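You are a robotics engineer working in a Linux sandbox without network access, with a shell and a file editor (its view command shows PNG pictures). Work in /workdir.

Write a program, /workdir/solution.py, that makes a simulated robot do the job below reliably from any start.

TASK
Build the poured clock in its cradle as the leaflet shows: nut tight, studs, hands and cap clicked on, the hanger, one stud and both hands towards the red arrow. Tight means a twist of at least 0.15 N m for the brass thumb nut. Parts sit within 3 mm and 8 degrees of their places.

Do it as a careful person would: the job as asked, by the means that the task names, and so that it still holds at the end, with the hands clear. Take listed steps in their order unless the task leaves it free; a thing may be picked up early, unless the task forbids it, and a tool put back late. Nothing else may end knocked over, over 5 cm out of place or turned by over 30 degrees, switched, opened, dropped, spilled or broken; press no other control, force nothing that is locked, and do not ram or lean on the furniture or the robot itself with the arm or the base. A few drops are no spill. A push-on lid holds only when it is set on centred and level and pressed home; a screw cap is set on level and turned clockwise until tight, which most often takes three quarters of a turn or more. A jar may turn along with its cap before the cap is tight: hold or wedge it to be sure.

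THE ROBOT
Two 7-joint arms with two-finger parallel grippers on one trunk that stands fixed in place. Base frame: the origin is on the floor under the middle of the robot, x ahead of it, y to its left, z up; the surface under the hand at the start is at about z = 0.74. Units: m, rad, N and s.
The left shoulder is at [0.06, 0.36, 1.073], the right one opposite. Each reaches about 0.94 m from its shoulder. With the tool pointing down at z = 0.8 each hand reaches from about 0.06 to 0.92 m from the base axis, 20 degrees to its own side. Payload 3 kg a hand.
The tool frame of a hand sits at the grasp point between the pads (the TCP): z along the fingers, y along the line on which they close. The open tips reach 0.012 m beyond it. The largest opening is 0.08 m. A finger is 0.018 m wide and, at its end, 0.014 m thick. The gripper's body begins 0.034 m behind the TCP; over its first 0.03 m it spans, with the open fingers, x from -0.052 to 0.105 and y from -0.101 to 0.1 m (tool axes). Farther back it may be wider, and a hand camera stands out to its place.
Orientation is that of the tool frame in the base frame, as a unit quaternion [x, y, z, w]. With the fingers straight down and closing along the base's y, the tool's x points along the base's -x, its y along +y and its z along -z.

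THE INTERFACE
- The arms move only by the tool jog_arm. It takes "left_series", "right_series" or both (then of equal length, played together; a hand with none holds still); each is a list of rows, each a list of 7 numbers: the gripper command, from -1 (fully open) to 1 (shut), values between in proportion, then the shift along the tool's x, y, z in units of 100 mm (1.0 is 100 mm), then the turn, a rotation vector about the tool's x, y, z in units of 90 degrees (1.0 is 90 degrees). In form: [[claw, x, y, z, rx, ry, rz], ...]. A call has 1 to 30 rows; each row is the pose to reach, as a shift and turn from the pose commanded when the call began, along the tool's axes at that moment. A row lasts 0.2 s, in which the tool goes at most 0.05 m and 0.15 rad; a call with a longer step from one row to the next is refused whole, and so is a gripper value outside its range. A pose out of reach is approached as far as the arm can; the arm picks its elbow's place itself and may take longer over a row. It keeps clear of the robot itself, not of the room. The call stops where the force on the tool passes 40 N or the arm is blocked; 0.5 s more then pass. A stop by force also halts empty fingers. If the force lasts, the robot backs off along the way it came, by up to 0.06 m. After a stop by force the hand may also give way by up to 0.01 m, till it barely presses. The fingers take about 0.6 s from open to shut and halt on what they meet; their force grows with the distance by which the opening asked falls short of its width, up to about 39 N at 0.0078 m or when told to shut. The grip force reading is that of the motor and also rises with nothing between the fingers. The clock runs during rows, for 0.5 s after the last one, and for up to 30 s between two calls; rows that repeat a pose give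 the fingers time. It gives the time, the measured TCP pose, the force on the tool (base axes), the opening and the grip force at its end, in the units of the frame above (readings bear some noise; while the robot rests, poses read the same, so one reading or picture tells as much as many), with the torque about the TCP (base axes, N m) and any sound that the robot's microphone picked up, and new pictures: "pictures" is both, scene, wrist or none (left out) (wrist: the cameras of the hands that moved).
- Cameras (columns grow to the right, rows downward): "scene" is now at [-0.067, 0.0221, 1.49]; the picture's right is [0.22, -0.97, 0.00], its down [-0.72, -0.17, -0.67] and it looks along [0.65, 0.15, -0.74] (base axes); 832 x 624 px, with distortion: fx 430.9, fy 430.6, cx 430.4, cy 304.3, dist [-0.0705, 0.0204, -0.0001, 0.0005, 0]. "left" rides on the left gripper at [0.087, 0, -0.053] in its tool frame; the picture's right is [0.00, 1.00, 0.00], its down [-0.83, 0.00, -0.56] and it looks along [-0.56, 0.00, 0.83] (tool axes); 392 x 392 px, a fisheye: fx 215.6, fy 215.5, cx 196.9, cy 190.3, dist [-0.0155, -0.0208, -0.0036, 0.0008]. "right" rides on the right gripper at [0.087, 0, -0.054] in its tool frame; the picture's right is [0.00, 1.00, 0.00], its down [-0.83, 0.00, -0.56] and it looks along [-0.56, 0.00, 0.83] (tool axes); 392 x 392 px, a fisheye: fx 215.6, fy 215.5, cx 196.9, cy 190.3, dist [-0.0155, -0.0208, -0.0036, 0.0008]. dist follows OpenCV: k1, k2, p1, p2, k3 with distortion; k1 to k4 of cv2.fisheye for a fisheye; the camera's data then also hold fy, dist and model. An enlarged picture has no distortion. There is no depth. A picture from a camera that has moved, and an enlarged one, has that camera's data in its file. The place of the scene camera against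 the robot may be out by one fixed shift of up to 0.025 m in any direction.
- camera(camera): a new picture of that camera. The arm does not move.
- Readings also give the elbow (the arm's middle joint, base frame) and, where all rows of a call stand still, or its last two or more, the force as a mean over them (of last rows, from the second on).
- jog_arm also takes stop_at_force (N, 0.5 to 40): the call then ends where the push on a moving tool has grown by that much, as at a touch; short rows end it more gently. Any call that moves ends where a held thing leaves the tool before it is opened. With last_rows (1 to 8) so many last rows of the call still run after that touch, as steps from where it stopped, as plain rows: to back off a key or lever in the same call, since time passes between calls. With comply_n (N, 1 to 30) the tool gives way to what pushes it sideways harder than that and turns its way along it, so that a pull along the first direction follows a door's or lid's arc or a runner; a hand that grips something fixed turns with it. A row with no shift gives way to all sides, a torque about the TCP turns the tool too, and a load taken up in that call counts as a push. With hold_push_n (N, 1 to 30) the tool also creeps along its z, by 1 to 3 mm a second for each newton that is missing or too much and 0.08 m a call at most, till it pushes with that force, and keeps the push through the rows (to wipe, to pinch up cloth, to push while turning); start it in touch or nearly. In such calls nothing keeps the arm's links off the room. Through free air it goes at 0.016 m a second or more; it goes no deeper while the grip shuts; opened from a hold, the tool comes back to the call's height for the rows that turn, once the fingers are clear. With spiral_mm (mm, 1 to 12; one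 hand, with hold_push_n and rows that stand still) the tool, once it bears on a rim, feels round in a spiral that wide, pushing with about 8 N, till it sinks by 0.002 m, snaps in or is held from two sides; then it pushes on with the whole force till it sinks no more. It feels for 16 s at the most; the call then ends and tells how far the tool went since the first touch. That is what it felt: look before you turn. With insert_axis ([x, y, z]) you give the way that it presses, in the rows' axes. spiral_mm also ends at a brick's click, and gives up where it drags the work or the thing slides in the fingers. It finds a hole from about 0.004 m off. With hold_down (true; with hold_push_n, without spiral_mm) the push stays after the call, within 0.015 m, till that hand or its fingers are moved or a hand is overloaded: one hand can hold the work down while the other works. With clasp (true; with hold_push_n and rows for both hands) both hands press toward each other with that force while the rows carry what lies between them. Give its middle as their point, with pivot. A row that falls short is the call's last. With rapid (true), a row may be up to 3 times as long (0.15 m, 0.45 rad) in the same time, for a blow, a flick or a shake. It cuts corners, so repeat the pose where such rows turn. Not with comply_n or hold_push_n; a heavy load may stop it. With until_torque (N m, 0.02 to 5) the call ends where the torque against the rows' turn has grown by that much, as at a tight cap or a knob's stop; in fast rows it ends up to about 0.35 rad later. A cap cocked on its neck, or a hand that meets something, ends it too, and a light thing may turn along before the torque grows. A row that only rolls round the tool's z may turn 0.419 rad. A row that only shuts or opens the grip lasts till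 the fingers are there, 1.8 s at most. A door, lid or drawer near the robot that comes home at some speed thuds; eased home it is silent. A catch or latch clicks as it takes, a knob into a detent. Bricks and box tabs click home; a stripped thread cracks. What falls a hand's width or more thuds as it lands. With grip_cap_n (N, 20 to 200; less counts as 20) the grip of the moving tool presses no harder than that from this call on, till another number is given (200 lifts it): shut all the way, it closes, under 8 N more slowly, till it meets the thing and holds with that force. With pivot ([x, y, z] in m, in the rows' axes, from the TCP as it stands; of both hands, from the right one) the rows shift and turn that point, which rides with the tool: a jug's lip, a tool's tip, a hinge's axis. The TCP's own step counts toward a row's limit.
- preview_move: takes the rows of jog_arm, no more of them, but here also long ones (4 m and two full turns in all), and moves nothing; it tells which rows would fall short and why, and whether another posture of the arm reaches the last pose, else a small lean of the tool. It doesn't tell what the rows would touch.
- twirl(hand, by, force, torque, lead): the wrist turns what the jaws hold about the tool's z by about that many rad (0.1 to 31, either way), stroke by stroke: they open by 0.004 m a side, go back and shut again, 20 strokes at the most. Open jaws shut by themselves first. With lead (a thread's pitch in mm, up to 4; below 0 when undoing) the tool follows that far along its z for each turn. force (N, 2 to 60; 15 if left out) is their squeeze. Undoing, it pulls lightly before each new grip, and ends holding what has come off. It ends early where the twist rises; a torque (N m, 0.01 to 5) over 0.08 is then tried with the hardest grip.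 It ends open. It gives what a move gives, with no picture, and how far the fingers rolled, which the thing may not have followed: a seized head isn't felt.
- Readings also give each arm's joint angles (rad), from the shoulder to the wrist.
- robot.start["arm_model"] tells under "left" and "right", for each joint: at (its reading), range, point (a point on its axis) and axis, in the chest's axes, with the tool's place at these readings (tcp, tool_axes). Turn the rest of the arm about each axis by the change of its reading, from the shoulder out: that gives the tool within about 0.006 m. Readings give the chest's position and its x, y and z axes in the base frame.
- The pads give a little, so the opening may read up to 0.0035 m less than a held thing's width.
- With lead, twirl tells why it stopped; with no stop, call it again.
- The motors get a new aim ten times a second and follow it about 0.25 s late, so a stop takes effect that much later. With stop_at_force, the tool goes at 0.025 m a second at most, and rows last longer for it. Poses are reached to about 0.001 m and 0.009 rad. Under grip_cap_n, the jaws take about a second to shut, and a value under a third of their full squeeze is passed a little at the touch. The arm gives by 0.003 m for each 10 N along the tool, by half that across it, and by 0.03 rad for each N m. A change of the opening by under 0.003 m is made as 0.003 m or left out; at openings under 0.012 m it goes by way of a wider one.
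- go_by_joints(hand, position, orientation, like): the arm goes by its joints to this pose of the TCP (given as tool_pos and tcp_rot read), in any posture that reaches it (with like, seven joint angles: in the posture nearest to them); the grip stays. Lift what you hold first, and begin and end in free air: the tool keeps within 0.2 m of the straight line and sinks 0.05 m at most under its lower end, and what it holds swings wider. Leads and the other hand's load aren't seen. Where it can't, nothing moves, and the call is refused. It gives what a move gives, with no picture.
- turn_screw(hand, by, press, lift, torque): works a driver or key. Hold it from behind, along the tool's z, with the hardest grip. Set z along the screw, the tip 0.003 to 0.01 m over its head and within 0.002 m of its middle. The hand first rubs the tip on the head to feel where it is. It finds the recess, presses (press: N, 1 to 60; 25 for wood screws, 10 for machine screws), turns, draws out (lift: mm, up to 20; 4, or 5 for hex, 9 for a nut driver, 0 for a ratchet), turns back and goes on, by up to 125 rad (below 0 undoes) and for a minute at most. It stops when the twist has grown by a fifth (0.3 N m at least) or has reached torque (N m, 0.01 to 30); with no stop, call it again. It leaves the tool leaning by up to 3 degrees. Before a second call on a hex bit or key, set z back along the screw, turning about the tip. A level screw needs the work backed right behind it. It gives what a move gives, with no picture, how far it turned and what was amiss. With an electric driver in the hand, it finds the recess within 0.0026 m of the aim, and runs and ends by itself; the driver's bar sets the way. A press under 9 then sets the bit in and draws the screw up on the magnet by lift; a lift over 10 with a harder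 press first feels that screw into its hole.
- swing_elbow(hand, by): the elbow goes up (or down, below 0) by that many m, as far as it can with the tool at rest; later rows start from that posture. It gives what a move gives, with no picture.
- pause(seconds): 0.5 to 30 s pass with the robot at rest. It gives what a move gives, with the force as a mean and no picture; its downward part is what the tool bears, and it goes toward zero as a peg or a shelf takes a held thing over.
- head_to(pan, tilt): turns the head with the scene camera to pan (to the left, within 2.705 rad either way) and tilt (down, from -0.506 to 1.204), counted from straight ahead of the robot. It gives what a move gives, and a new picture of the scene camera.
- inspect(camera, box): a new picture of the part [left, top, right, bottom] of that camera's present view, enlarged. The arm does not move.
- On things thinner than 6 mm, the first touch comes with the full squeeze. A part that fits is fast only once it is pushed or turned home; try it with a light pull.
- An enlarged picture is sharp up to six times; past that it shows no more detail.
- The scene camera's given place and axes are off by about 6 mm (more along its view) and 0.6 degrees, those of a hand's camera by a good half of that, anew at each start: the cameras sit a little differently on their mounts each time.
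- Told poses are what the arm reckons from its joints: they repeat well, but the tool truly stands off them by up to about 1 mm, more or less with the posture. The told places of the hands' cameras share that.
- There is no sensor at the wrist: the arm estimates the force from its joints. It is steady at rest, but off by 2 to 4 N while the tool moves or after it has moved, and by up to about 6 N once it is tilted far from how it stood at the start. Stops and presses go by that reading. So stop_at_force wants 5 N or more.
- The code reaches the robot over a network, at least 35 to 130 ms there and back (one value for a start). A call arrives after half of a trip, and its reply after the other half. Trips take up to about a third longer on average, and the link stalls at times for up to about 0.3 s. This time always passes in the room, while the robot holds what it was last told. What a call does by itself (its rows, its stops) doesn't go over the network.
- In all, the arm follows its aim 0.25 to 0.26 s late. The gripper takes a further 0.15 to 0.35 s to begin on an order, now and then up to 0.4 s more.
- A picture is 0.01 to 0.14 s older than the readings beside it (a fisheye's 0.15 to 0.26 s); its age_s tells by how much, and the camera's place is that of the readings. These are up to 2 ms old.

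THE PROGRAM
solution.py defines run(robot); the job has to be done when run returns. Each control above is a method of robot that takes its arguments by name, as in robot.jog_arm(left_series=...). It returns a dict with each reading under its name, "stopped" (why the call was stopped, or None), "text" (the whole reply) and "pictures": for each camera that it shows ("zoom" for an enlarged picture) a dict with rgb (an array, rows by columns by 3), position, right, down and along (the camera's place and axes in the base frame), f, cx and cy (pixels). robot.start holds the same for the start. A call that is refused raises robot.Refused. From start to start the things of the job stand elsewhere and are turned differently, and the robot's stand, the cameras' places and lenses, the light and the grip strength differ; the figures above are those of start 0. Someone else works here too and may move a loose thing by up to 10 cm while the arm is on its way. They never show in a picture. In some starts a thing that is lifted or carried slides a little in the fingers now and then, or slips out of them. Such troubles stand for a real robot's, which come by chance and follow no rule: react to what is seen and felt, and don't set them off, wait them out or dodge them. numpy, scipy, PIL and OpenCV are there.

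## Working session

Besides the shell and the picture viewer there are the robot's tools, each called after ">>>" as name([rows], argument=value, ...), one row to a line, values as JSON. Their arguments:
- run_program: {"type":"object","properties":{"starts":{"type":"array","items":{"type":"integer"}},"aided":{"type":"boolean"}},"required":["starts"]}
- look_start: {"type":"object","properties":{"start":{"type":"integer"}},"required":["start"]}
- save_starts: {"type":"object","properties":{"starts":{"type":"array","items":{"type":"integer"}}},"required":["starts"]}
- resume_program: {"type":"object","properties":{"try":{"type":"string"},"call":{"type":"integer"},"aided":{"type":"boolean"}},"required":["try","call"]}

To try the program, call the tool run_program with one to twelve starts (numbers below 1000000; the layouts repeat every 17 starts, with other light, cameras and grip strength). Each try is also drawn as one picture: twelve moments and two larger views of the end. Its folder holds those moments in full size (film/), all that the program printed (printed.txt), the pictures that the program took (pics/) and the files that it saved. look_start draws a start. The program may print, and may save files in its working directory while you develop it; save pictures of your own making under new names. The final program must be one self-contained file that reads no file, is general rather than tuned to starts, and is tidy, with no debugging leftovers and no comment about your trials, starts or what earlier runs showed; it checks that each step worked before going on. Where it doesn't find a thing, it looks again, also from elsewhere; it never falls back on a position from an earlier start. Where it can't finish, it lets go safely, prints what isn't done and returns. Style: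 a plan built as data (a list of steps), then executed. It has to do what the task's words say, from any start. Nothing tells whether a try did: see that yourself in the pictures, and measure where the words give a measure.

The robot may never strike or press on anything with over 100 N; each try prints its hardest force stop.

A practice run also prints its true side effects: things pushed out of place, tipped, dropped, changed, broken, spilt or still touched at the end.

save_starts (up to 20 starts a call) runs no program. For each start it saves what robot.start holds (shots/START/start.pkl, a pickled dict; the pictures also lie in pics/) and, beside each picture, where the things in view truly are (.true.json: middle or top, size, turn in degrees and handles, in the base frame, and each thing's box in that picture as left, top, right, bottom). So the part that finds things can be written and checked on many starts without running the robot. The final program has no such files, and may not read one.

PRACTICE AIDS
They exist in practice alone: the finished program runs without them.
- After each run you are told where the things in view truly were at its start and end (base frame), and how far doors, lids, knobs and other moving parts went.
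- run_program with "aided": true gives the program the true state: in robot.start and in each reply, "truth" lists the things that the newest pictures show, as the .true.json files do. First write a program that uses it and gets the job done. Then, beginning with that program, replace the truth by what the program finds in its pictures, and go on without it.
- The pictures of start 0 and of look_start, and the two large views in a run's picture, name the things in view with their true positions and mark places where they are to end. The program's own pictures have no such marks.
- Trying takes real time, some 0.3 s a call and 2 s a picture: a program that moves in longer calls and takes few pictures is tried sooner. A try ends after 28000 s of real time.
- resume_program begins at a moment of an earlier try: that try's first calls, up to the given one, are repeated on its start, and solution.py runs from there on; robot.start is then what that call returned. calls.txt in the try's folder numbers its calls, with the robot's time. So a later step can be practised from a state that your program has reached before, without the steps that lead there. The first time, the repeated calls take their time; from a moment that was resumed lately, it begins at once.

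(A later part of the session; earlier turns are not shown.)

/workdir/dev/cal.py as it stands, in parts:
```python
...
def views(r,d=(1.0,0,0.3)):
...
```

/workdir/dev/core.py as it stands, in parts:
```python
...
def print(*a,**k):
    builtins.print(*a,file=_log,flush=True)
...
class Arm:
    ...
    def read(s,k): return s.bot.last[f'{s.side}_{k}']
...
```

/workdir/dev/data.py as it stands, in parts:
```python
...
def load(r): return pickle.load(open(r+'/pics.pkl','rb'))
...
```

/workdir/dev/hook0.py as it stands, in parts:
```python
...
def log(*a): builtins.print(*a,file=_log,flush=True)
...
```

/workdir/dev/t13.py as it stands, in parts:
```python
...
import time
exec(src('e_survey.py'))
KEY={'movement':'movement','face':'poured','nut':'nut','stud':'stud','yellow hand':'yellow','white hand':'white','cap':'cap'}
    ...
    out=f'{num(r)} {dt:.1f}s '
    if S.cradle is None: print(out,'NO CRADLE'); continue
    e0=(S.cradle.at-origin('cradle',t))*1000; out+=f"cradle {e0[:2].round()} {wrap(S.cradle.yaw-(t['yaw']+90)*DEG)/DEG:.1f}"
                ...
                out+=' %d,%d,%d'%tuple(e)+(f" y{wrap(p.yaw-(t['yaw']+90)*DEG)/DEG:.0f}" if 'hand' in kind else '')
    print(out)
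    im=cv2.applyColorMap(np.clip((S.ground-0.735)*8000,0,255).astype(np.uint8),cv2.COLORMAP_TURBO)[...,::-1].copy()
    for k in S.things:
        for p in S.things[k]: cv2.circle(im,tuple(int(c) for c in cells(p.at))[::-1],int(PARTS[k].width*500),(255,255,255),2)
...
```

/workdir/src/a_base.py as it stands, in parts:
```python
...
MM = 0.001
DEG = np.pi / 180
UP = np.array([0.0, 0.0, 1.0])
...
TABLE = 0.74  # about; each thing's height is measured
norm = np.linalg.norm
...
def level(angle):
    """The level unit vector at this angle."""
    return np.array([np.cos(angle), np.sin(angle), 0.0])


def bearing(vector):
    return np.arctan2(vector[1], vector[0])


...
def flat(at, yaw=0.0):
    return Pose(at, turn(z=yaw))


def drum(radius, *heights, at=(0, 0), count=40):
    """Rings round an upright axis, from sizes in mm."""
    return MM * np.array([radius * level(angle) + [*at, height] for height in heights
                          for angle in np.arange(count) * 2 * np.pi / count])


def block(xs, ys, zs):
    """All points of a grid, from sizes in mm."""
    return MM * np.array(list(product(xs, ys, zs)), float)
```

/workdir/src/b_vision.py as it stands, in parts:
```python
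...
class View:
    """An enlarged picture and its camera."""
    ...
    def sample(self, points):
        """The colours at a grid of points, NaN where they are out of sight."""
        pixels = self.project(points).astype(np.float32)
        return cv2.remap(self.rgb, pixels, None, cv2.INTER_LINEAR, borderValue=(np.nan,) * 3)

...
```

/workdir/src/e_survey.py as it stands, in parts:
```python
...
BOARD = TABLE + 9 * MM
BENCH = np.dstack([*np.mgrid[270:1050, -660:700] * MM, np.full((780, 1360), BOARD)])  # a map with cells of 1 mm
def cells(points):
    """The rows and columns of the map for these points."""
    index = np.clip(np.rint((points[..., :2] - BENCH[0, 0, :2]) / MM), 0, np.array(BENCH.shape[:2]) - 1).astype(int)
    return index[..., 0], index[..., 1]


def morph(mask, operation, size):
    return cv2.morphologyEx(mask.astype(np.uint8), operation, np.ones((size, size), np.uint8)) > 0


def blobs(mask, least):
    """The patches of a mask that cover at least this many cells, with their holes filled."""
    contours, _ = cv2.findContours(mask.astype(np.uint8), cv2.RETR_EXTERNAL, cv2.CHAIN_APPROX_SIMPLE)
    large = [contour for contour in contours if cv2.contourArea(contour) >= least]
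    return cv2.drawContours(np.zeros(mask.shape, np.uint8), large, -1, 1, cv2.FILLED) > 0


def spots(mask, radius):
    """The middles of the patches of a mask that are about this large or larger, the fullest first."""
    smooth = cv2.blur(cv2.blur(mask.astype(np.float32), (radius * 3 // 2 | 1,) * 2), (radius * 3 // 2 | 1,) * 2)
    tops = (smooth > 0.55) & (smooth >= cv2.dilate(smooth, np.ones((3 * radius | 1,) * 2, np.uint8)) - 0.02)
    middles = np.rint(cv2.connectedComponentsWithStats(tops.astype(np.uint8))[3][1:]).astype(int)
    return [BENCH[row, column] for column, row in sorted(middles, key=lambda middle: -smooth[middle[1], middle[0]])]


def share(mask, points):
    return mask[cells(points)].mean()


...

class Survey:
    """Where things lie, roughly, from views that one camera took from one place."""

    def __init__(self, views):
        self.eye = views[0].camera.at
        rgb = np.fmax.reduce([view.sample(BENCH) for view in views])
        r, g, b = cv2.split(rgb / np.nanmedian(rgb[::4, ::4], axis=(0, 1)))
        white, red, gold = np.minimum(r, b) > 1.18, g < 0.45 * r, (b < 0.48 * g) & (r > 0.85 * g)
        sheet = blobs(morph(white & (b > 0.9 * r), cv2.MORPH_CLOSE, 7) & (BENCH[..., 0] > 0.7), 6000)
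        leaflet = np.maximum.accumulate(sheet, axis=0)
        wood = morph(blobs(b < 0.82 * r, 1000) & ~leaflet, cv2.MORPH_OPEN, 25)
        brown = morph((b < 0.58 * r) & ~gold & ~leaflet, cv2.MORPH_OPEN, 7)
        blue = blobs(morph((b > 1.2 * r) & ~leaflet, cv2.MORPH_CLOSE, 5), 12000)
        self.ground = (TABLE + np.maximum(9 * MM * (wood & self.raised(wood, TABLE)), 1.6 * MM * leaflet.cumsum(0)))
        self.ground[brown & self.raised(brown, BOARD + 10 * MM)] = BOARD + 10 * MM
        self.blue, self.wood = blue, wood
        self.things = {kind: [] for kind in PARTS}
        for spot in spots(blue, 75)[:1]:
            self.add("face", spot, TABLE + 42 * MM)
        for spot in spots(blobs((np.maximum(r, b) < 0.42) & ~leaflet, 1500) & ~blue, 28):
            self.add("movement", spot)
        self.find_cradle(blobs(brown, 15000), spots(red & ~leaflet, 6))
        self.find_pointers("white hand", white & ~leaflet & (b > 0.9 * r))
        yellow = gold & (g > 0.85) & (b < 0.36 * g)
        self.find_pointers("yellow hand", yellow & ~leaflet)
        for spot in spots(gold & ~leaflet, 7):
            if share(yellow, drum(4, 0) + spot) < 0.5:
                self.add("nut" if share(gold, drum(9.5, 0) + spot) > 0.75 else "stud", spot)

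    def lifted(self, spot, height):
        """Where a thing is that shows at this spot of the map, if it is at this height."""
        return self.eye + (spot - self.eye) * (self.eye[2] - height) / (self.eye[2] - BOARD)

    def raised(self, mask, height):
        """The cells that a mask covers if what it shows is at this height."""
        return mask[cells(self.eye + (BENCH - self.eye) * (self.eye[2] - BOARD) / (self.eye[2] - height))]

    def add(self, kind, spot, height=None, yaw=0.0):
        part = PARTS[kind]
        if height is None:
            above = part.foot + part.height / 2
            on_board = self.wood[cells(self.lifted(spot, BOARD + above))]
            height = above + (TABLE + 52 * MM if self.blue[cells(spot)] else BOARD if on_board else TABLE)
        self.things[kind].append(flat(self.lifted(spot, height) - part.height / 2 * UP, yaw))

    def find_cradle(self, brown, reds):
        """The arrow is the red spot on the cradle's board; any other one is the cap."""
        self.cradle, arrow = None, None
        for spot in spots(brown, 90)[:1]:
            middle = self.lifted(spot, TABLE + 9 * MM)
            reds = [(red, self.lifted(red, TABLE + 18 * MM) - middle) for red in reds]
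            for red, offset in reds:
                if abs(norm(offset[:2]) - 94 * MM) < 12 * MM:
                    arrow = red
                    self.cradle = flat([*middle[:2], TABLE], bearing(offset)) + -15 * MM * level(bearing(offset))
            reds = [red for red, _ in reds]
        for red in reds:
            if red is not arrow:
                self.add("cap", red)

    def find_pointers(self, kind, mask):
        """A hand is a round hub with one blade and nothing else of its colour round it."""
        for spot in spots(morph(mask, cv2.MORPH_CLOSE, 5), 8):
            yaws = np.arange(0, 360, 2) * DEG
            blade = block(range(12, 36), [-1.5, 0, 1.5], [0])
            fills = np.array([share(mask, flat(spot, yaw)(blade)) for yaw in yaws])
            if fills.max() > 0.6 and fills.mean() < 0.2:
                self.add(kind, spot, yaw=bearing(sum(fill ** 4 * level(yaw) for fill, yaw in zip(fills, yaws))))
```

View /tmp/m.png

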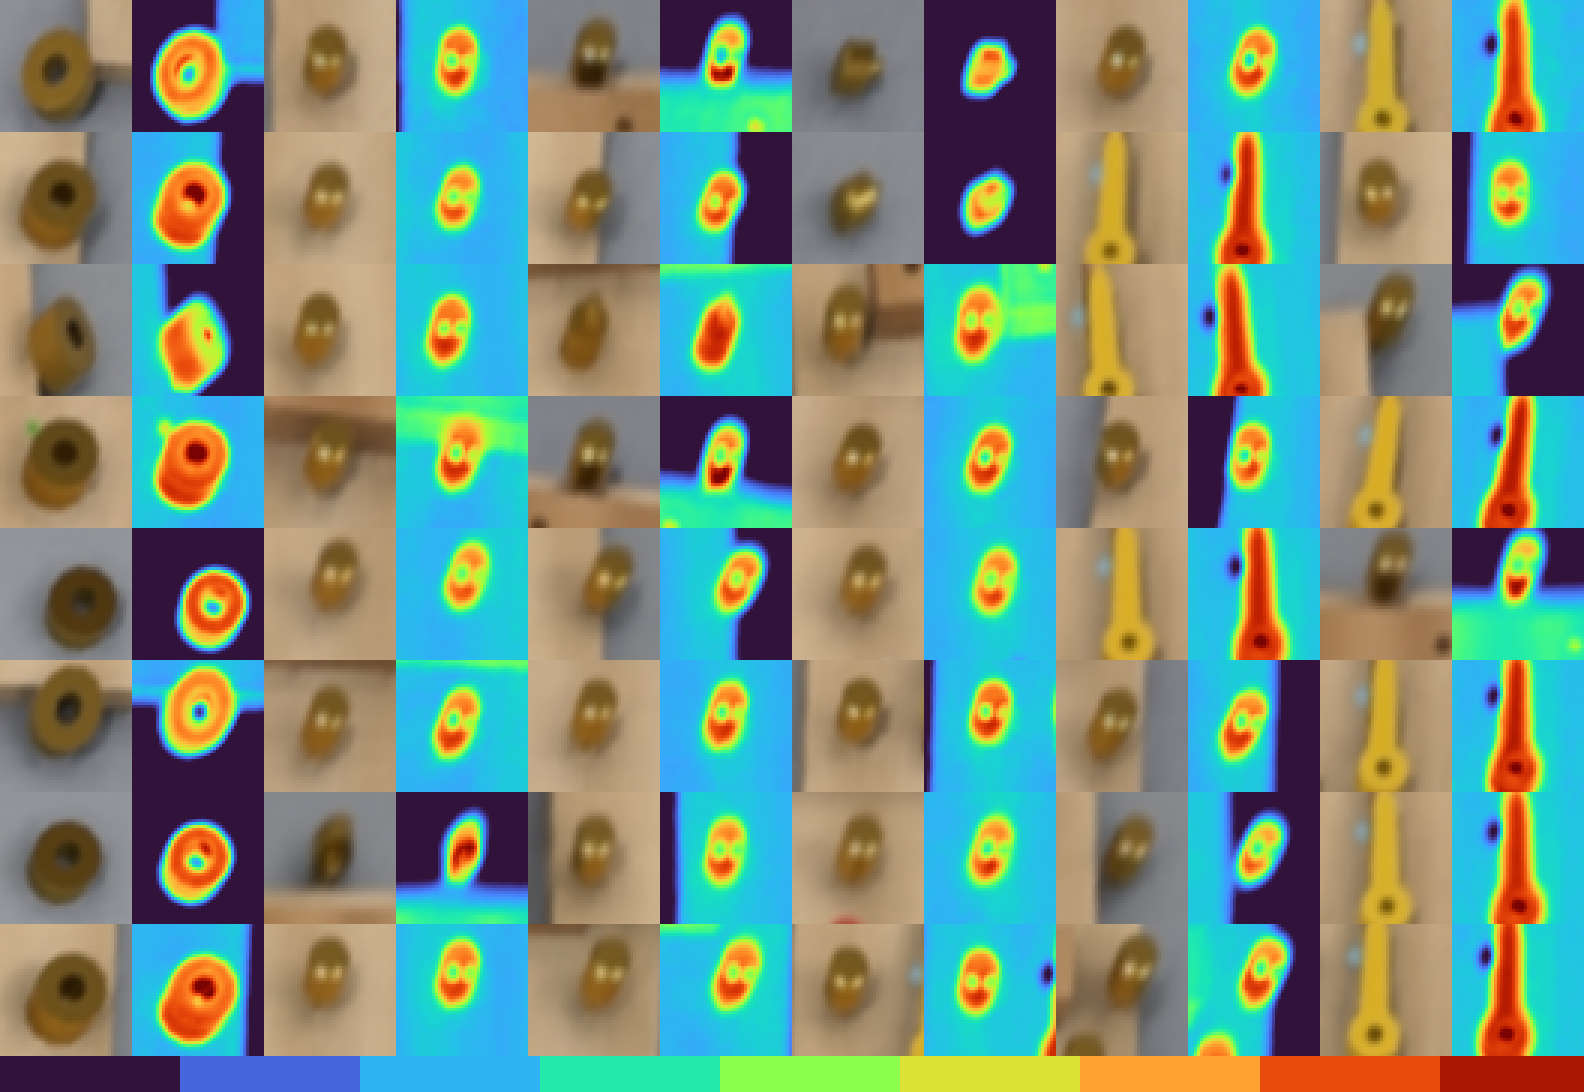

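```bash
cd /workdir/src; python3 - <<'EOF'
s=open('e_survey.py').read()
a=s.index('def blobs'); b=s.index('def spots')
s=s[:a]+'''def hulls(mask, least):
    """The convex hulls of those patches of a mask that cover at least this many cells."""
    contours, _ = cv2.findContours(mask.astype(np.uint8), cv2.RETR_EXTERNAL, cv2.CHAIN_APPROX_SIMPLE)
    filled = np.zeros(mask.shape, np.uint8)
    for contour in contours:
        if cv2.contourArea(contour) >= least:
            cv2.fillConvexPoly(filled, cv2.convexHull(contour), 1)
    return filled > 0


'''+s[b:]
s=s.replace('''def morph(mask, operation, size):
    return cv2.morphologyEx(mask.astype(np.uint8), operation, np.ones((size, size), np.uint8)) > 0
''','''def opened(mask, size):
    return cv2.morphologyEx(mask.astype(np.uint8), cv2.MORPH_OPEN, np.ones((size, size), np.uint8)) > 0


def closed(mask, size):
    return ~opened(~mask, size)
''')
a=s.index('class Survey')
s=s[:a]+'''class Survey:
    """Where things lie, roughly, from views that one camera took from one place."""

    def __init__(self, views):
        self.eye = views[0].camera.at
        rgb = np.fmax.reduce([view.sample(BENCH) for view in views])
        rgb /= np.nanmedian(rgb[::4, ::4], axis=(0, 1))  # the table's grey becomes 1
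        r, g, b = cv2.split(rgb)
        sheet = closed((np.minimum(r, b) > 1.18) & (b > 0.85 * r), 7) & (BENCH[..., 0] > 0.7)
        leaflet = np.maximum.accumulate(hulls(sheet, 6000), axis=0)
        rgb[leaflet | ~hulls(opened(abs(r - b) < 0.05 * r, 15), 20000)] = 1
        r, g, b = cv2.split(rgb)
        red, gold = g < 0.45 * r, closed((b < 0.5 * g) & (r > 0.85 * g), 5)
        yellow = gold & (g > 0.85) & (b < 0.36 * g)
        brown = opened((b < 0.58 * r) & ~gold & ~red, 7)
        base = hulls(brown, 12000)
        self.blue = hulls(closed(b > 1.2 * r, 5), 12000)
        self.boards = hulls(opened((b < 0.82 * r) & ~gold & ~red & ~base, 15), 6000)
        self.ground = TABLE + np.maximum(9 * MM * self.standing(self.boards, -9 * MM), 1.6 * MM * leaflet.cumsum(0))
        self.ground[self.standing(brown & ~base, 10 * MM)] = BOARD + 10 * MM
        self.things = {kind: [] for kind in ["cradle", *PARTS]}
        for spot in spots(self.blue, 75):
            self.add("face", spot, TABLE + 42 * MM)
        for spot in spots(hulls(opened(np.maximum(r, b) < 0.42, 15), 1500) & ~self.blue, 28):
            self.add("movement", spot)
        for spot in spots(red, 6):
            if not any(self.add_cradle(middle, spot) for middle in spots(base, 90)):
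                self.add("cap", spot)
        for spot in spots(gold, 7):
            if share(yellow, drum(4, 0) + spot) < 0.5:
                self.add("nut" if share(gold, drum(9.5, 0) + spot) > 0.7 else "stud", spot)
        self.add_pointers("white hand", np.minimum(r, b) > 1.18)
        self.add_pointers("yellow hand", yellow)

    def lifted(self, spot, height):
        """Where a thing is that shows at this spot of the map, if it is at this height."""
        return self.eye + (spot - self.eye) * (self.eye[2] - height) / (self.eye[2] - BOARD)

    def standing(self, mask, rise):
        """The footprint of slabs that show as this mask and reach this far up or down from the map."""
        return mask & mask[cells(self.eye + (BENCH - self.eye) / (1 - rise / (self.eye[2] - BOARD)))]

    def add(self, kind, spot, height=None, yaw=0.0):
        part = PARTS[kind]
        if height is None:
            above = part.foot + part.height / 2
            on_board = self.boards[cells(self.lifted(spot, BOARD + above))]
            height = above + (TABLE + 52 * MM if self.blue[cells(spot)] else BOARD if on_board else TABLE)
        self.things[kind].append(flat(self.lifted(spot, height) - part.height / 2 * UP, yaw))

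    def add_cradle(self, middle, red):
        """Tells whether a red spot is the arrow on the cradle's board, and notes the cradle if so."""
        middle = self.lifted(middle, TABLE + 9 * MM) - 9 * MM * UP
        offset = (self.lifted(red, TABLE + 18 * MM) - middle)[:2]
        if abs(norm(offset) - 94 * MM) < 12 * MM:
            self.things["cradle"].append(flat(middle - 15 * MM * level(bearing(offset)), bearing(offset)))
            return True
        return False

    def add_pointers(self, kind, mask):
        """A hand is a round hub with one blade and nothing else of its colour round it."""
        blade, yaws = block(range(12, 36), [-1.5, 0, 1.5], [0]), np.arange(0, 360, 2) * DEG
        for spot in spots(closed(mask, 5), 8):
            fills = np.array([share(mask, flat(spot, yaw)(blade)) for yaw in yaws])
            if fills.max() > 0.6 and fills.mean() < 0.2:
                self.add(kind, spot, yaw=bearing(sum(fill ** 4 * level(yaw) for fill, yaw in zip(fills, yaws))))
'''
open('e_survey.py','w').write(s)
s=open('../dev/t13.py').read()
s=s.replace("if S.cradle is None:","S.cradle=(S.things['cradle']+[None])[0]\n    if S.cradle is None:").replace("for k in S.things:","for k in PARTS:")
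open('../dev/t13.py','w').write(s)
EOF
cd ../dev; python3 t13.py
```

```text
0 0.3s  NO CRADLE
11 0.2s  NO CRADLE
18 0.2s  NO CRADLE
19 0.3s cradle [23. -1.] 3.3 |mov N=0!!! |fac N=0!!! |nut N=0!!! |stu N=5!!! 5,1,0 3,-1,0 7,0,0 -1,0,9 |yel 5,0,0 y1 |whi 7,-2,0 y1 |cap 9,-5,0
20 0.2s  NO CRADLE
21 0.3s  NO CRADLE
22 0.2s  NO CRADLE
23 0.3s cradle [ 2. 16.] -0.4 |mov N=0!!! |fac N=0!!! |nut N=0!!! |stu N=2!!! -95,77,10 -6,2,0 -5,1,0 -38,136,9 |yel -3,0,0 y-0 |whi -1,-1,0 y1 |cap -4,0,0
24 0.3s  NO CRADLE
25 0.2s  NO CRADLE
26 0.2s  NO CRADLE
27 0.2s  NO CRADLE
29 0.2s  NO CRADLE
32 0.2s  NO CRADLE
```

View /tmp/m.png

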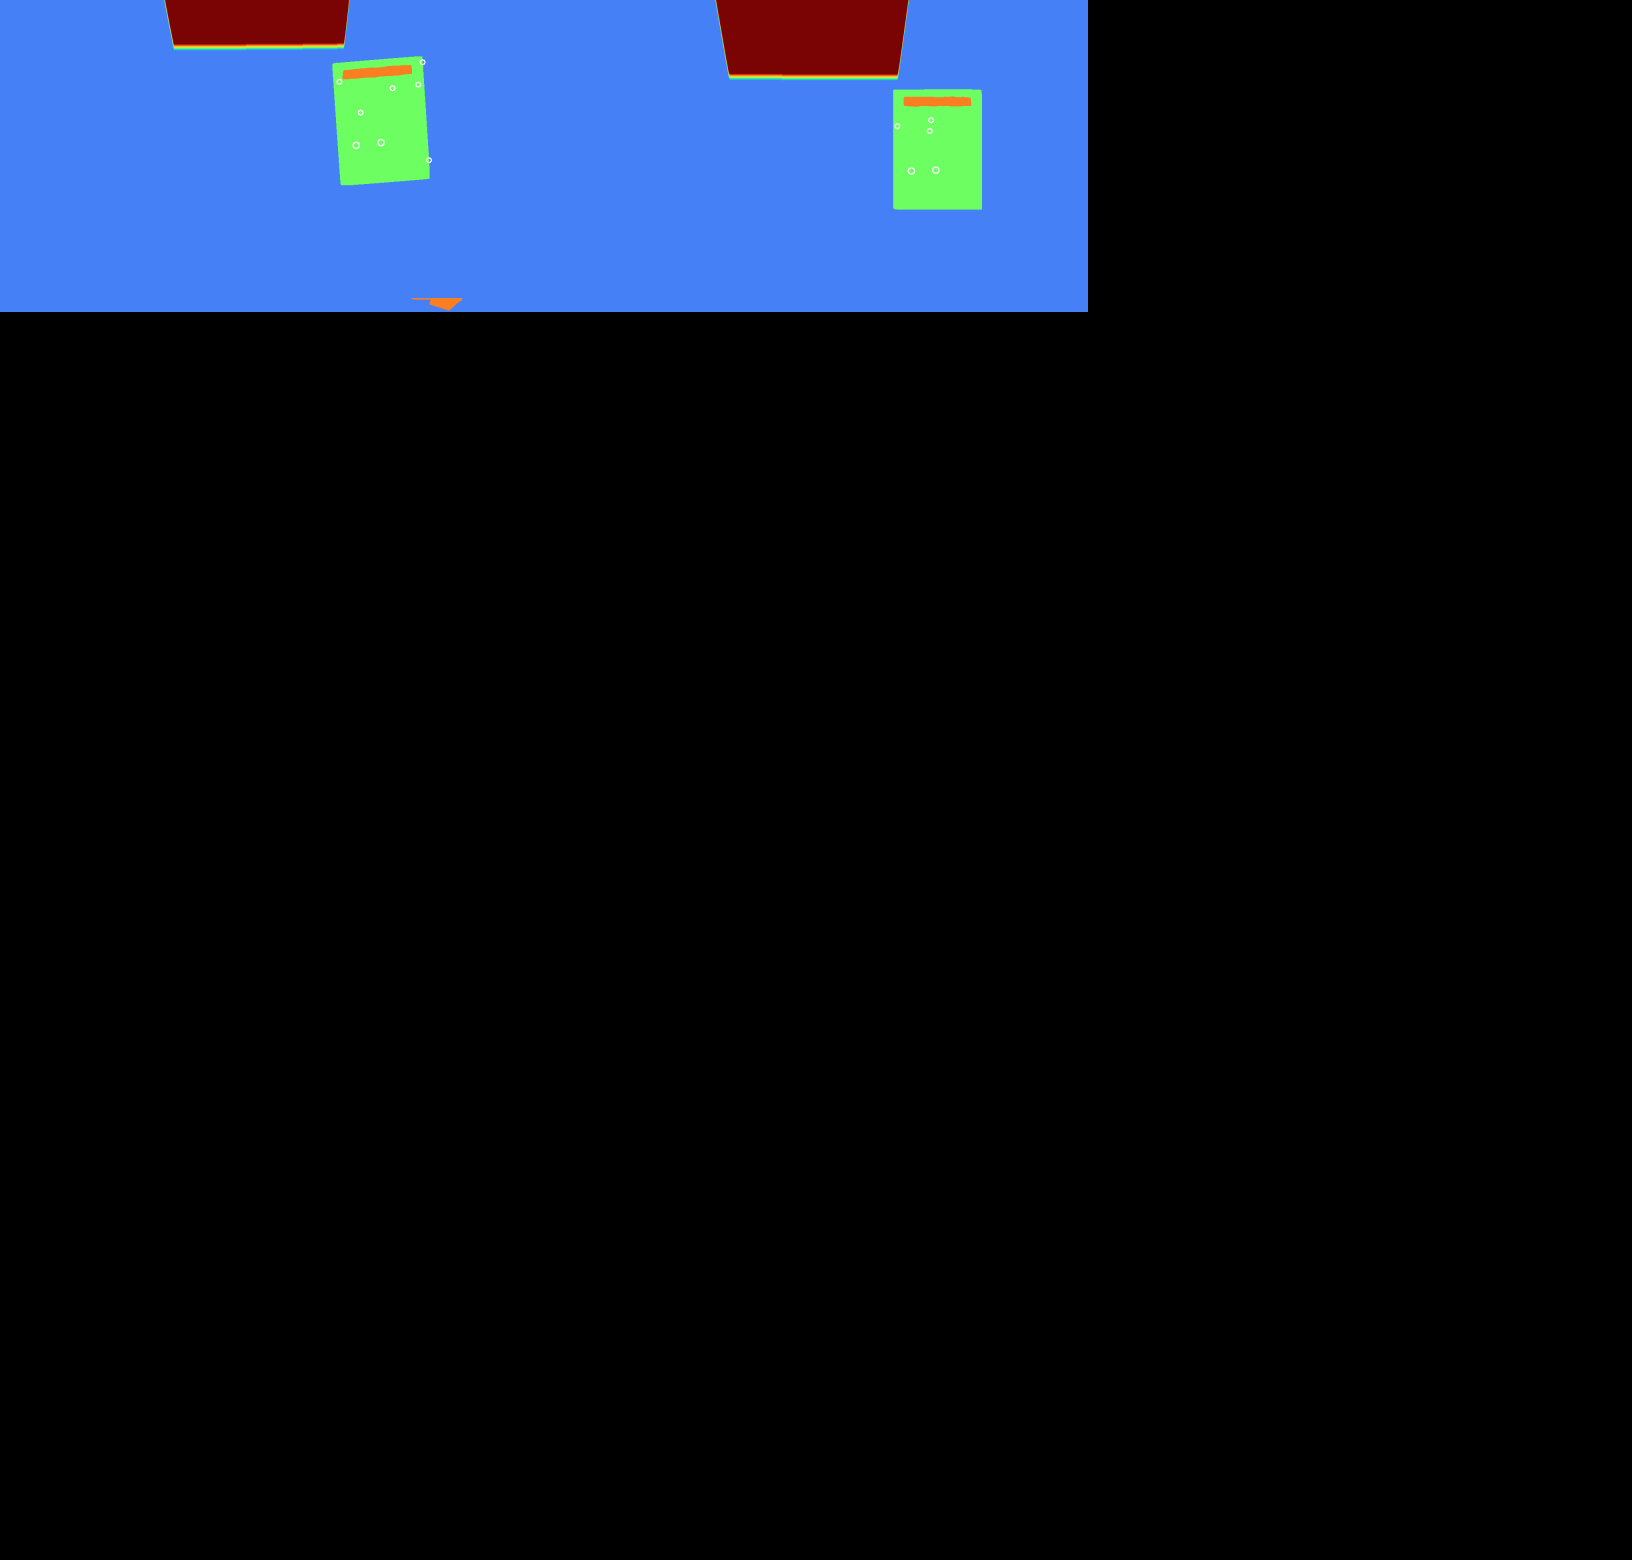

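```bash
cd /workdir/dev; cat > t15.py <<'EOF'
from t13 import *
ims=[]
for r in RUNS[:14:3]+RUNS[-1:]:
    P=load(r); V=[View(P[5]),View(P[6])]
    rgb=np.fmax.reduce([v.sample(BENCH) for v in V]); n=rgb/np.nanmedian(rgb[::4,::4],axis=(0,1)); R,G,B=cv2.split(n)
    im=cv2.applyColorMap(np.clip(np.nan_to_num(np.log(R/B))*500+100,0,255).astype(np.uint8),cv2.COLORMAP_TURBO)[...,::-1]
    ims.append(cv2.resize(im[::-1,::-1],None,fx=.35,fy=.35,interpolation=cv2.INTER_AREA))
    print(np.nanpercentile(np.log(R/B),[10,20,30,40,50,60,70]))
cv2.imwrite('/tmp/m.png',np.vstack([np.hstack(ims[i:i+3]) for i in range(0,6,3)])[...,::-1])
EOF
python3 t15.py
```

```text
[-0.07 -0.07 -0.06 -0.06 -0.06  0.01  0.06]
[-0.05 -0.05 -0.04 -0.04 -0.04 -0.04  0.07]
[-0.07 -0.06 -0.06 -0.06 -0.06 -0.05  0.05]
[-0.06 -0.06 -0.05 -0.05 -0.05 -0.04  0.07]
[-0.06 -0.06 -0.05 -0.05 -0.05 -0.04  0.06]
[-0.07 -0.06 -0.06 -0.06 -0.06  0.01  0.08]
```

View /tmp/m.png

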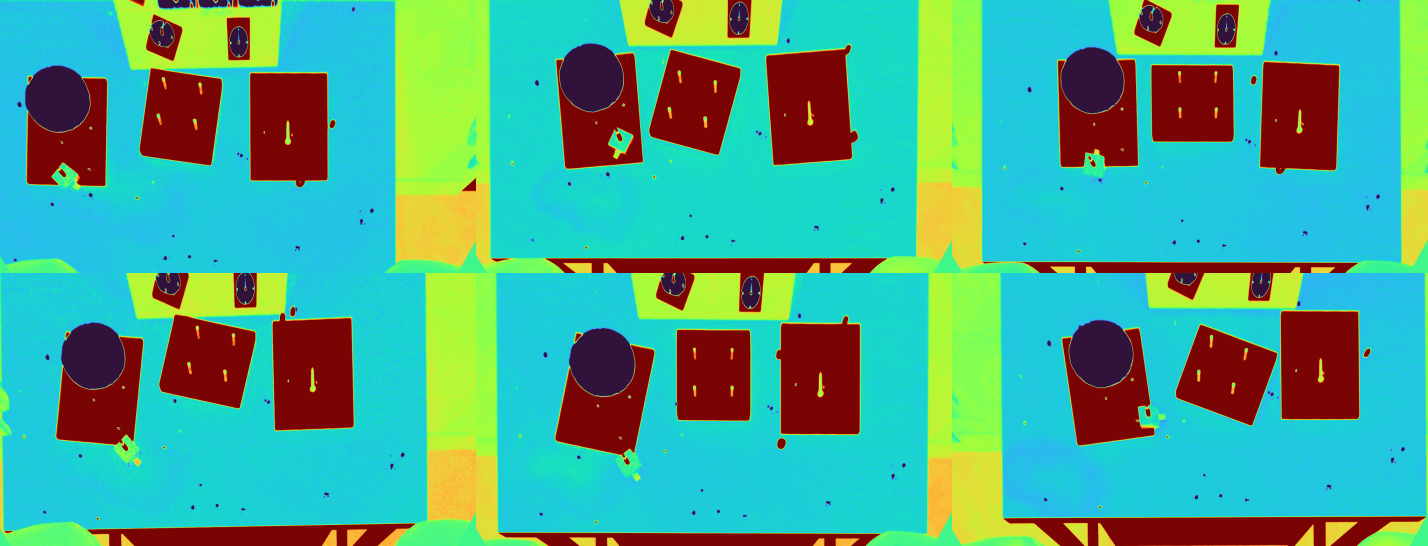

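```bash
cd /workdir/src; python3 - <<'EOF'
s=open('e_survey.py').read()
a=s.index('        rgb /= np.nanmedian'); b=s.index('        self.ground = (' if 0 else '        self.ground = TABLE')
s=s[:a]+'''        warmth = rgb[..., 0] / rgb[..., 2]
        grey = abs(warmth / np.nanpercentile(warmth[::4, ::4], 25) - 1) < 0.05
        rgb /= np.median(rgb[grey][::16], axis=0)  # the table's own colour becomes 1
        white = (rgb.min(2) > 1.15) & (rgb[..., 2] > 0.78 * rgb[..., 0])
        leaflet = np.maximum.accumulate(hulls(closed(white, 7) & (BENCH[..., 0] > 0.7), 6000), axis=0)
        bench = hulls(opened(grey, 15), 20000) & ~leaflet
        rgb[~bench] = 1
        r, g, b = cv2.split(rgb)
        red, gold = g < 0.45 * r, closed((b < 0.5 * g) & (r > 0.85 * g), 5)
        yellow = gold & (g > 0.85) & (b < 0.36 * g)
        brown = opened((b < 0.55 * r) & ~gold & ~red, 7)
        base = hulls(brown, 12000)
        self.blue = hulls(closed(b > 1.2 * r, 5), 12000)
        self.boards = hulls(opened((b < 0.78 * r) & ~gold & ~red & ~base, 15), 6000)
'''+s[b:]
s=s.replace('''self.add_pointers("white hand", np.minimum(r, b) > 1.18)''','''self.add_pointers("white hand", white & bench)''')
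open('e_survey.py','w').write(s)
EOF
cd ../dev; python3 t13.py
```

```text
0 0.4s cradle [17. 27.] 0.8 |mov -8,-4,0 |fac -2,1,0 |nut 3,-6,-5 |stu N=5!!! -5,-3,0 -6,-4,0 -5,-3,0 -6,-3,0 |yel -3,-3,0 y-1 |whi -1,-4,0 y-0 |cap -5,-3,0
11 0.4s cradle [10. 22.] 0.2 |mov -7,3,0 |fac -1,5,0 |nut -1,-4,-5 |stu N=2!!! -4,-3,0 -121,-38,0 22,94,10 -4,-4,0 |yel -3,-4,0 y-0 |whi N=2!!! -1,-5,0 y1 |cap -2,-5,1
18 0.4s cradle [-15. -13.] 0.3 |mov -2,0,0 |fac -2,0,0 |nut -7,0,0 |stu -7,-2,0 -8,0,0 -10,-1,1 -6,0,0 |yel -4,-1,0 y-0 |whi -3,-1,0 y0 |cap -4,-3,0
19 0.4s cradle [32.  5.] -0.7 |mov -12,1,0 |fac -3,2,0 |nut N=0!!! |stu N=5!!! -3,-6,0 -6,-7,0 -2,-6,0 -11,-6,9 |yel -4,-6,0 y1 |whi -2,-8,0 y1 |cap 0,-11,0
20 0.4s cradle [ 22. -11.] -0.5 |mov 9,2,-5 |fac -3,-1,0 |nut -4,0,0 |stu -2,-1,0 -6,0,0 -4,-1,0 -4,0,0 |yel -1,-1,0 y-0 |whi 0,-2,0 y1 |cap -3,-2,0
21 0.4s cradle [16. 11.] -0.4 |mov -16,3,0 |fac -8,7,0 |nut -8,-8,0 |stu N=3!!! -1,-3,0 -1,-4,0 -1,-3,0 -86,24,0 |yel -2,-3,0 y0 |whi N=3!!! 1,-5,0 y1 |cap -3,-2,1
22 0.4s cradle [ 6. 11.] -0.0 |mov 12,-2,-8 |fac 1,-2,0 |nut 6,-2,-5 |stu -9,4,0 -7,2,0 -6,1,0 -9,6,0 |yel -2,2,0 y0 |whi -1,1,0 y2 |cap -7,1,0
23 0.4s cradle [ 2. 16.] -0.4 |mov -6,3,0 |fac 0,7,0 |nut -6,0,0 |stu N=3!!! -6,0,1 -6,2,0 -5,1,0 51,59,0 |yel -3,0,0 y-0 |whi N=2!!! -1,-1,0 y1 |cap -4,0,0
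24 0.4s cradle [ 9. 16.] -0.2 |mov -12,6,0 |fac 5,9,0 |nut -12,-12,1 |stu -5,-10,0 -5,-15,0 -6,-8,0 -5,-14,0 |yel -5,-9,0 y-1 |whi -5,-12,0 y1 |cap -7,-12,0
25 0.4s cradle [41. -1.] 2.5 |mov -13,-3,-4 |fac -12,1,0 |nut -1,-6,0 |stu -1,-4,0 3,-1,0 7,-7,0 -2,-3,0 |yel 2,-5,0 y-0 |whi N=2!!! 6,-7,0 y2 |cap 2,-5,0
26 0.4s cradle [-1. 28.] 0.9 |mov 11,2,-9 |fac -2,-2,0 |nut 5,-5,-9 |stu N=3!!! -6,1,0 -7,2,0 -6,2,0 -76,-100,10 |yel -2,-1,0 y1 |whi -1,-1,0 y2 |cap -6,1,0
27 0.4s cradle [28. 19.] -0.6 |mov 4,4,-6 |fac 5,6,0 |nut -7,-3,0 |stu N=3!!! -9,-3,0 -7,-2,0 -8,-4,0 -104,111,9 |yel -5,-3,0 y-1 |whi N=4!!! -4,-3,0 y0 |cap -9,-3,0
29 0.4s cradle [29. 21.] -0.2 |mov -5,4,-4 |fac 0,8,0 |nut -11,-4,0 |stu N=2!!! -7,-5,0 -6,-5,0 -107,69,9 2,-77,9 |yel -6,-5,0 y-1 |whi -4,-7,0 y1 |cap -4,-5,0
32 0.4s cradle [16. -3.] -0.6 |mov 2,1,0 |fac -2,5,0 |nut -5,-1,0 |stu -9,3,0 -5,1,0 -5,-1,0 -6,0,0 |yel -3,-1,0 y1 |whi 0,-2,0 y2 |cap -4,0,1
```

View /tmp/m.png

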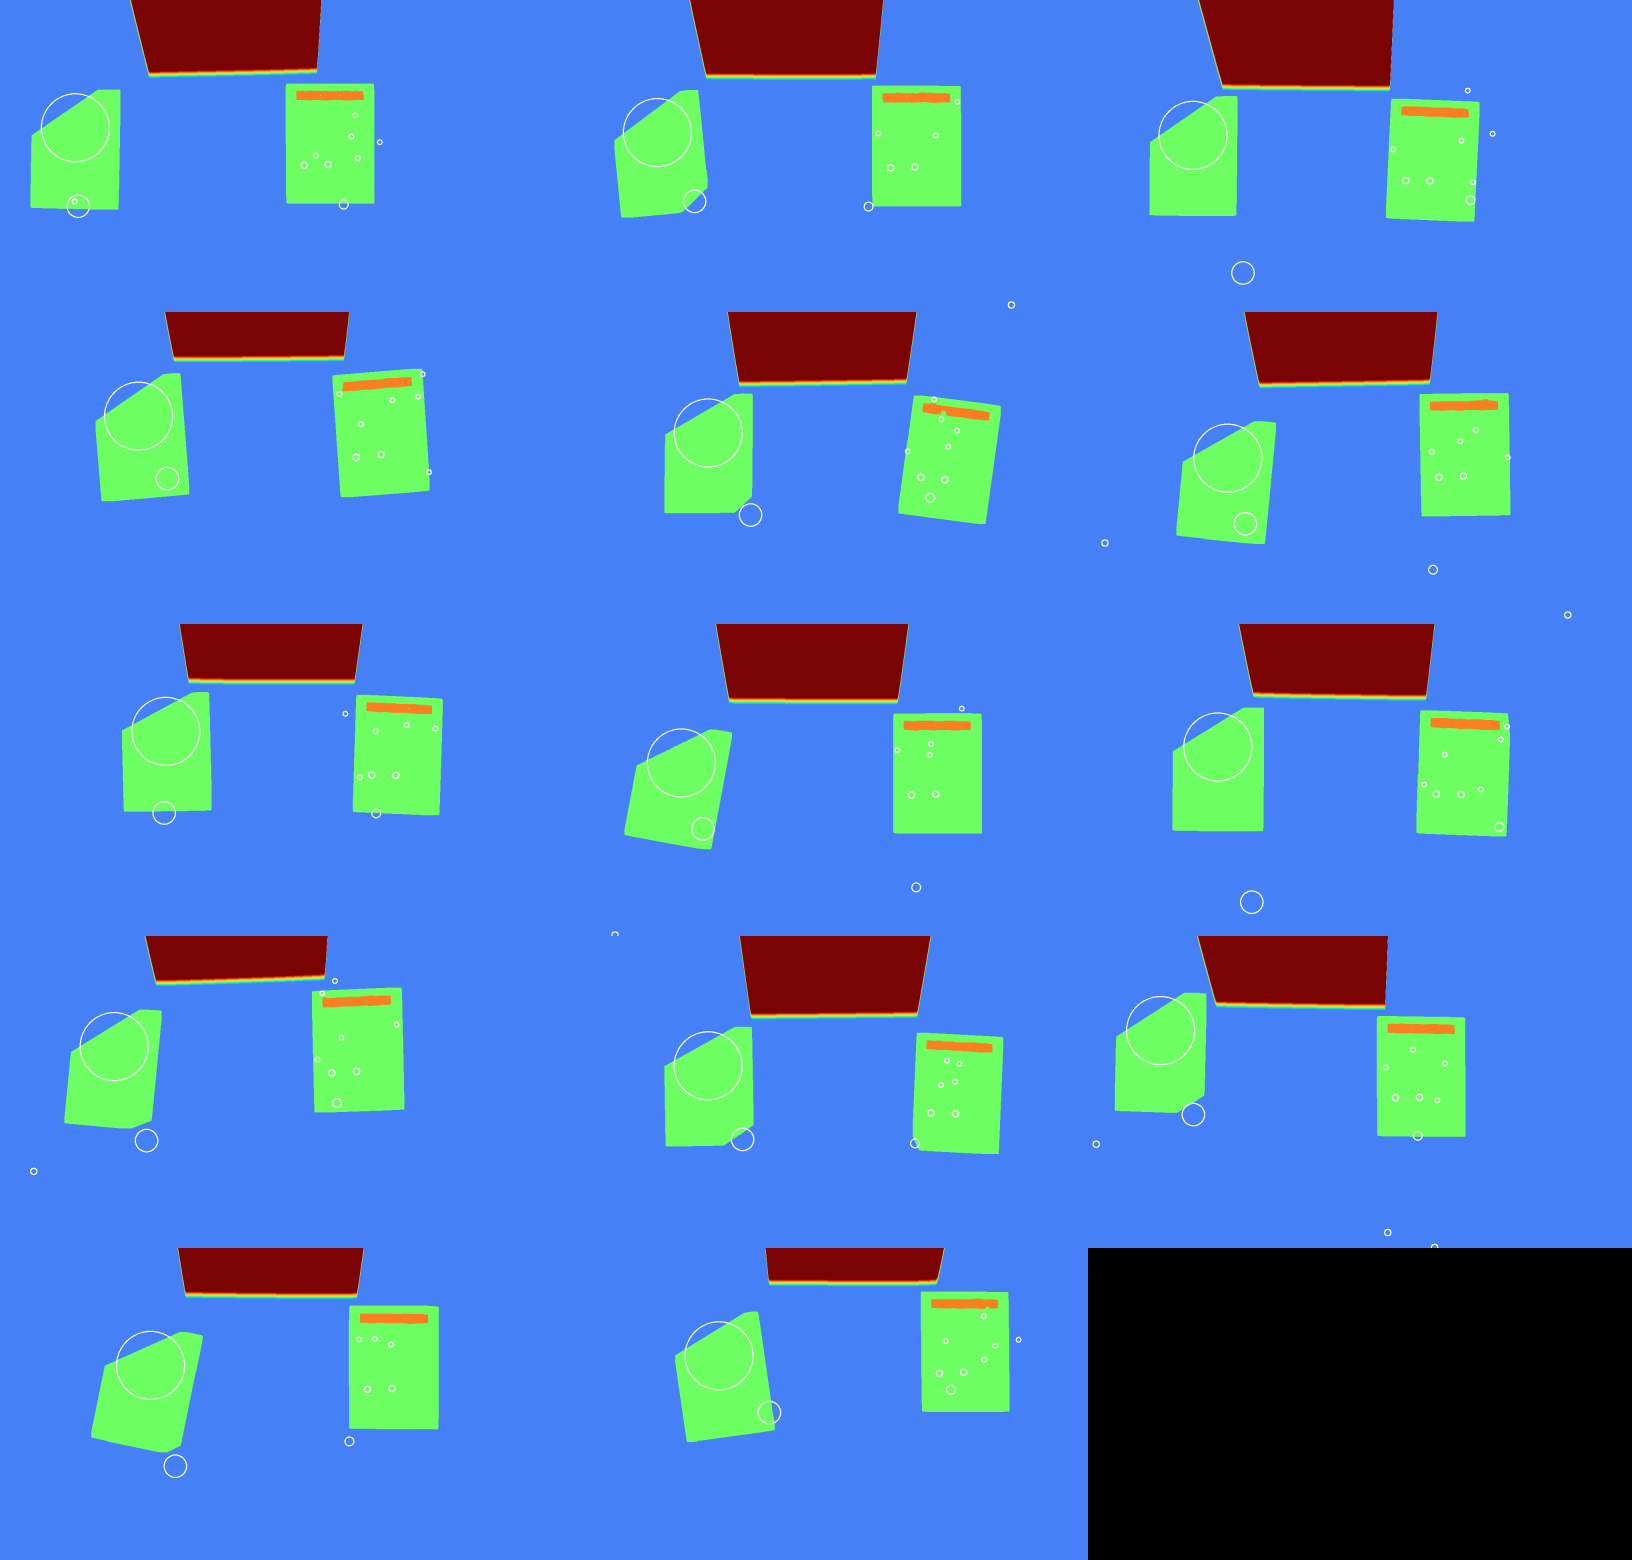

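```bash
cd /workdir/src; python3 - <<'EOF'
s=open('e_survey.py').read()
a=s.index('        bench = hulls(opened(grey'); b=s.index('    def lifted')
s=s[:a]+'''        self.bench = hulls(opened(grey, 15), 20000) & ~leaflet
        r, g, b = cv2.split(np.where(self.bench[..., None], rgb, 1))
        red, gold = g < 0.45 * r, closed((b < 0.5 * g) & (r > 0.85 * g), 5)
        yellow = gold & (g > 0.85) & (b < 0.36 * g)
        brown = opened((b < 0.55 * r) & ~gold & ~red, 7)
        base, black = hulls(brown, 12000), hulls(opened(np.maximum(r, b) < 0.42, 15), 1500)
        self.blue = hulls(closed(b > 1.2 * r, 5), 12000)
        self.boards = hulls(opened((b < 0.78 * r) & ~gold & ~red & ~base, 15), 6000)
        gold = closed(gold | (b < 0.65 * g) & (r > 0.85 * g) & ~self.boards & ~base, 5) & (self.blue | ~black)
        self.ground = TABLE + np.maximum(9 * MM * self.standing(self.boards, -9 * MM), 1.6 * MM * leaflet.cumsum(0))
        self.ground[self.standing(brown & self.boards, 10 * MM)] = BOARD + 10 * MM
        self.things = {kind: [] for kind in ["cradle", *PARTS]}
        for spot in spots(self.blue, 75):
            self.add("face", spot, TABLE + 42 * MM)
        for spot in spots(black & ~self.blue, 28):
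            self.add("movement", spot)
        for spot in spots(red, 6):
            if not any(self.add_cradle(middle, spot) for middle in spots(base, 90)):
                self.add("cap", spot)
        for spot in spots(gold, 7):
            if share(yellow, drum(4, 0) + spot) < 0.5:
                DBG.append(round(share(gold, block(range(-12, 13), range(-12, 13), [0]) + spot),2))
                self.add("nut" if share(gold, block(range(-12, 13), range(-12, 13), [0]) + spot) > 0.55 else "stud", spot)
        self.add_pointers("white hand", white)
        self.add_pointers("yellow hand", yellow)

'''+s[b:]
s=s.replace("for spot in spots(closed(mask, 5), 8):","for spot in spots(closed(mask, 5) & self.bench, 8):")
open('e_survey.py','w').write(s)
s=open('../dev/t13.py').read()
s=s.replace("KEY=","DBG=[]\nKEY=").replace("print(out)","print(out,np.array(sorted(DBG))); DBG.clear()")
open('../dev/t13.py','w').write(s)
EOF
cd ../dev; python3 t13.py
```

```text
0 0.5s cradle [17. 27.] 0.8 |mov -8,-4,0 |fac -2,1,0 |nut -1,-6,-5 |stu -5,-3,0 -6,-4,0 -5,-3,0 -6,-3,0 |yel -3,-3,0 y-1 |whi -1,-4,0 y-0 |cap -5,-3,0 [0.32 0.32 0.33 0.34 0.77]
11 0.4s cradle [10. 22.] 0.2 |mov -7,3,0 |fac -1,5,0 |nut -1,-4,-5 |stu -4,-3,0 -3,-4,0 -8,-4,1 -4,-4,0 |yel -3,-4,0 y-0 |whi -1,-5,0 y1 |cap -2,-5,1 [0.28 0.33 0.33 0.33 0.78]
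18 0.4s cradle [-15. -13.] 0.3 |mov -2,0,0 |fac -2,0,0 |nut -7,-1,0 |stu -7,-2,0 -7,-1,0 -10,-1,1 -6,0,0 |yel -4,-1,0 y-0 |whi -3,-1,0 y0 |cap -4,-3,0 [0.27 0.28 0.28 0.29 0.74]
19 0.4s cradle [32.  5.] -0.7 |mov -12,1,0 |fac -3,2,0 |nut -1,-12,-6 |stu -3,-6,0 -6,-7,0 -2,-6,0 -10,-6,9 |yel -4,-6,0 y1 |whi -2,-8,0 y1 |cap 0,-11,0 [0.34 0.36 0.36 0.38 0.66]
20 0.4s cradle [ 22. -11.] -0.5 |mov 9,2,-5 |fac -3,-1,0 |nut -4,0,0 |stu -2,-1,0 -5,0,0 -4,-1,0 -4,0,0 |yel -1,-1,0 y-0 |whi 0,-2,0 y1 |cap -3,-2,0 [0.3  0.34 0.35 0.42 0.8 ]
21 0.4s cradle [16. 11.] -0.4 |mov -16,3,0 |fac -8,7,0 |nut -8,-7,0 |stu -1,-3,0 -1,-5,0 -1,-3,0 2,-2,0 |yel -2,-3,0 y0 |whi N=2!!! 1,-5,0 y1 |cap -3,-2,1 [0.3  0.3  0.31 0.33 0.69]
22 0.4s cradle [ 6. 11.] -0.0 |mov 12,-2,-8 |fac 1,-2,0 |nut 1,-1,-5 |stu -9,4,0 -7,2,0 -6,1,0 -9,6,0 |yel -2,2,0 y0 |whi -1,1,0 y2 |cap -7,1,0 [0.32 0.33 0.33 0.33 0.77]
23 0.4s cradle [ 2. 16.] -0.4 |mov -6,3,0 |fac 0,7,0 |nut -6,0,0 |stu -18,5,10 -6,2,0 -5,1,0 -6,0,0 |yel -3,0,0 y-0 |whi -1,-1,0 y1 |cap -4,0,0 [0.28 0.3  0.3  0.31 0.71]
24 0.4s cradle [ 9. 16.] -0.2 |mov -12,6,0 |fac 5,9,0 |nut -12,-12,1 |stu -5,-10,0 -5,-15,0 -6,-8,0 -4,-15,0 |yel -5,-9,0 y-1 |whi -5,-12,0 y1 |cap -7,-12,0 [0.32 0.34 0.36 0.39 0.81]
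25 0.4s cradle [41. -1.] 2.5 |mov -13,-3,-4 |fac -12,1,0 |nut -1,-6,0 |stu -1,-4,0 4,-2,0 7,-7,0 -1,-2,0 |yel 2,-5,0 y-0 |whi N=2!!! 6,-7,0 y2 |cap 2,-5,0 [0.34 0.35 0.38 0.41 0.8 ]
26 0.4s cradle [-1. 28.] 0.9 |mov 11,2,-9 |fac -2,-2,0 |nut 5,-4,-9 |stu -6,1,0 -7,2,0 -6,2,0 -10,0,1 |yel -2,-1,0 y1 |whi -1,-1,0 y2 |cap -6,1,0 [0.27 0.31 0.31 0.32 0.75]
27 0.4s cradle [28. 19.] -0.6 |mov 4,4,-6 |fac 5,6,0 |nut -8,-3,0 |stu -9,-3,0 -7,-2,0 -8,-4,0 -10,-3,0 |yel -5,-3,0 y-1 |whi N=4!!! -4,-3,0 y0 |cap -9,-3,0 [0.32 0.33 0.34 0.34 0.75]
29 0.4s cradle [29. 21.] -0.2 |mov -5,4,-4 |fac 0,8,0 |nut -11,-4,0 |stu -7,-5,0 -6,-5,0 -14,-3,9 -5,-4,0 |yel -6,-5,0 y-1 |whi -4,-7,0 y1 |cap -4,-5,0 [0.27 0.3  0.32 0.34 0.73]
32 0.4s cradle [16. -3.] -0.6 |mov 2,1,0 |fac -2,5,0 |nut -5,-1,0 |stu -9,3,0 -5,1,0 -5,-1,0 -6,0,0 |yel -3,-1,0 y1 |whi 0,-2,0 y2 |cap -4,0,1 [0.33 0.35 0.35 0.39 0.8 ]
```

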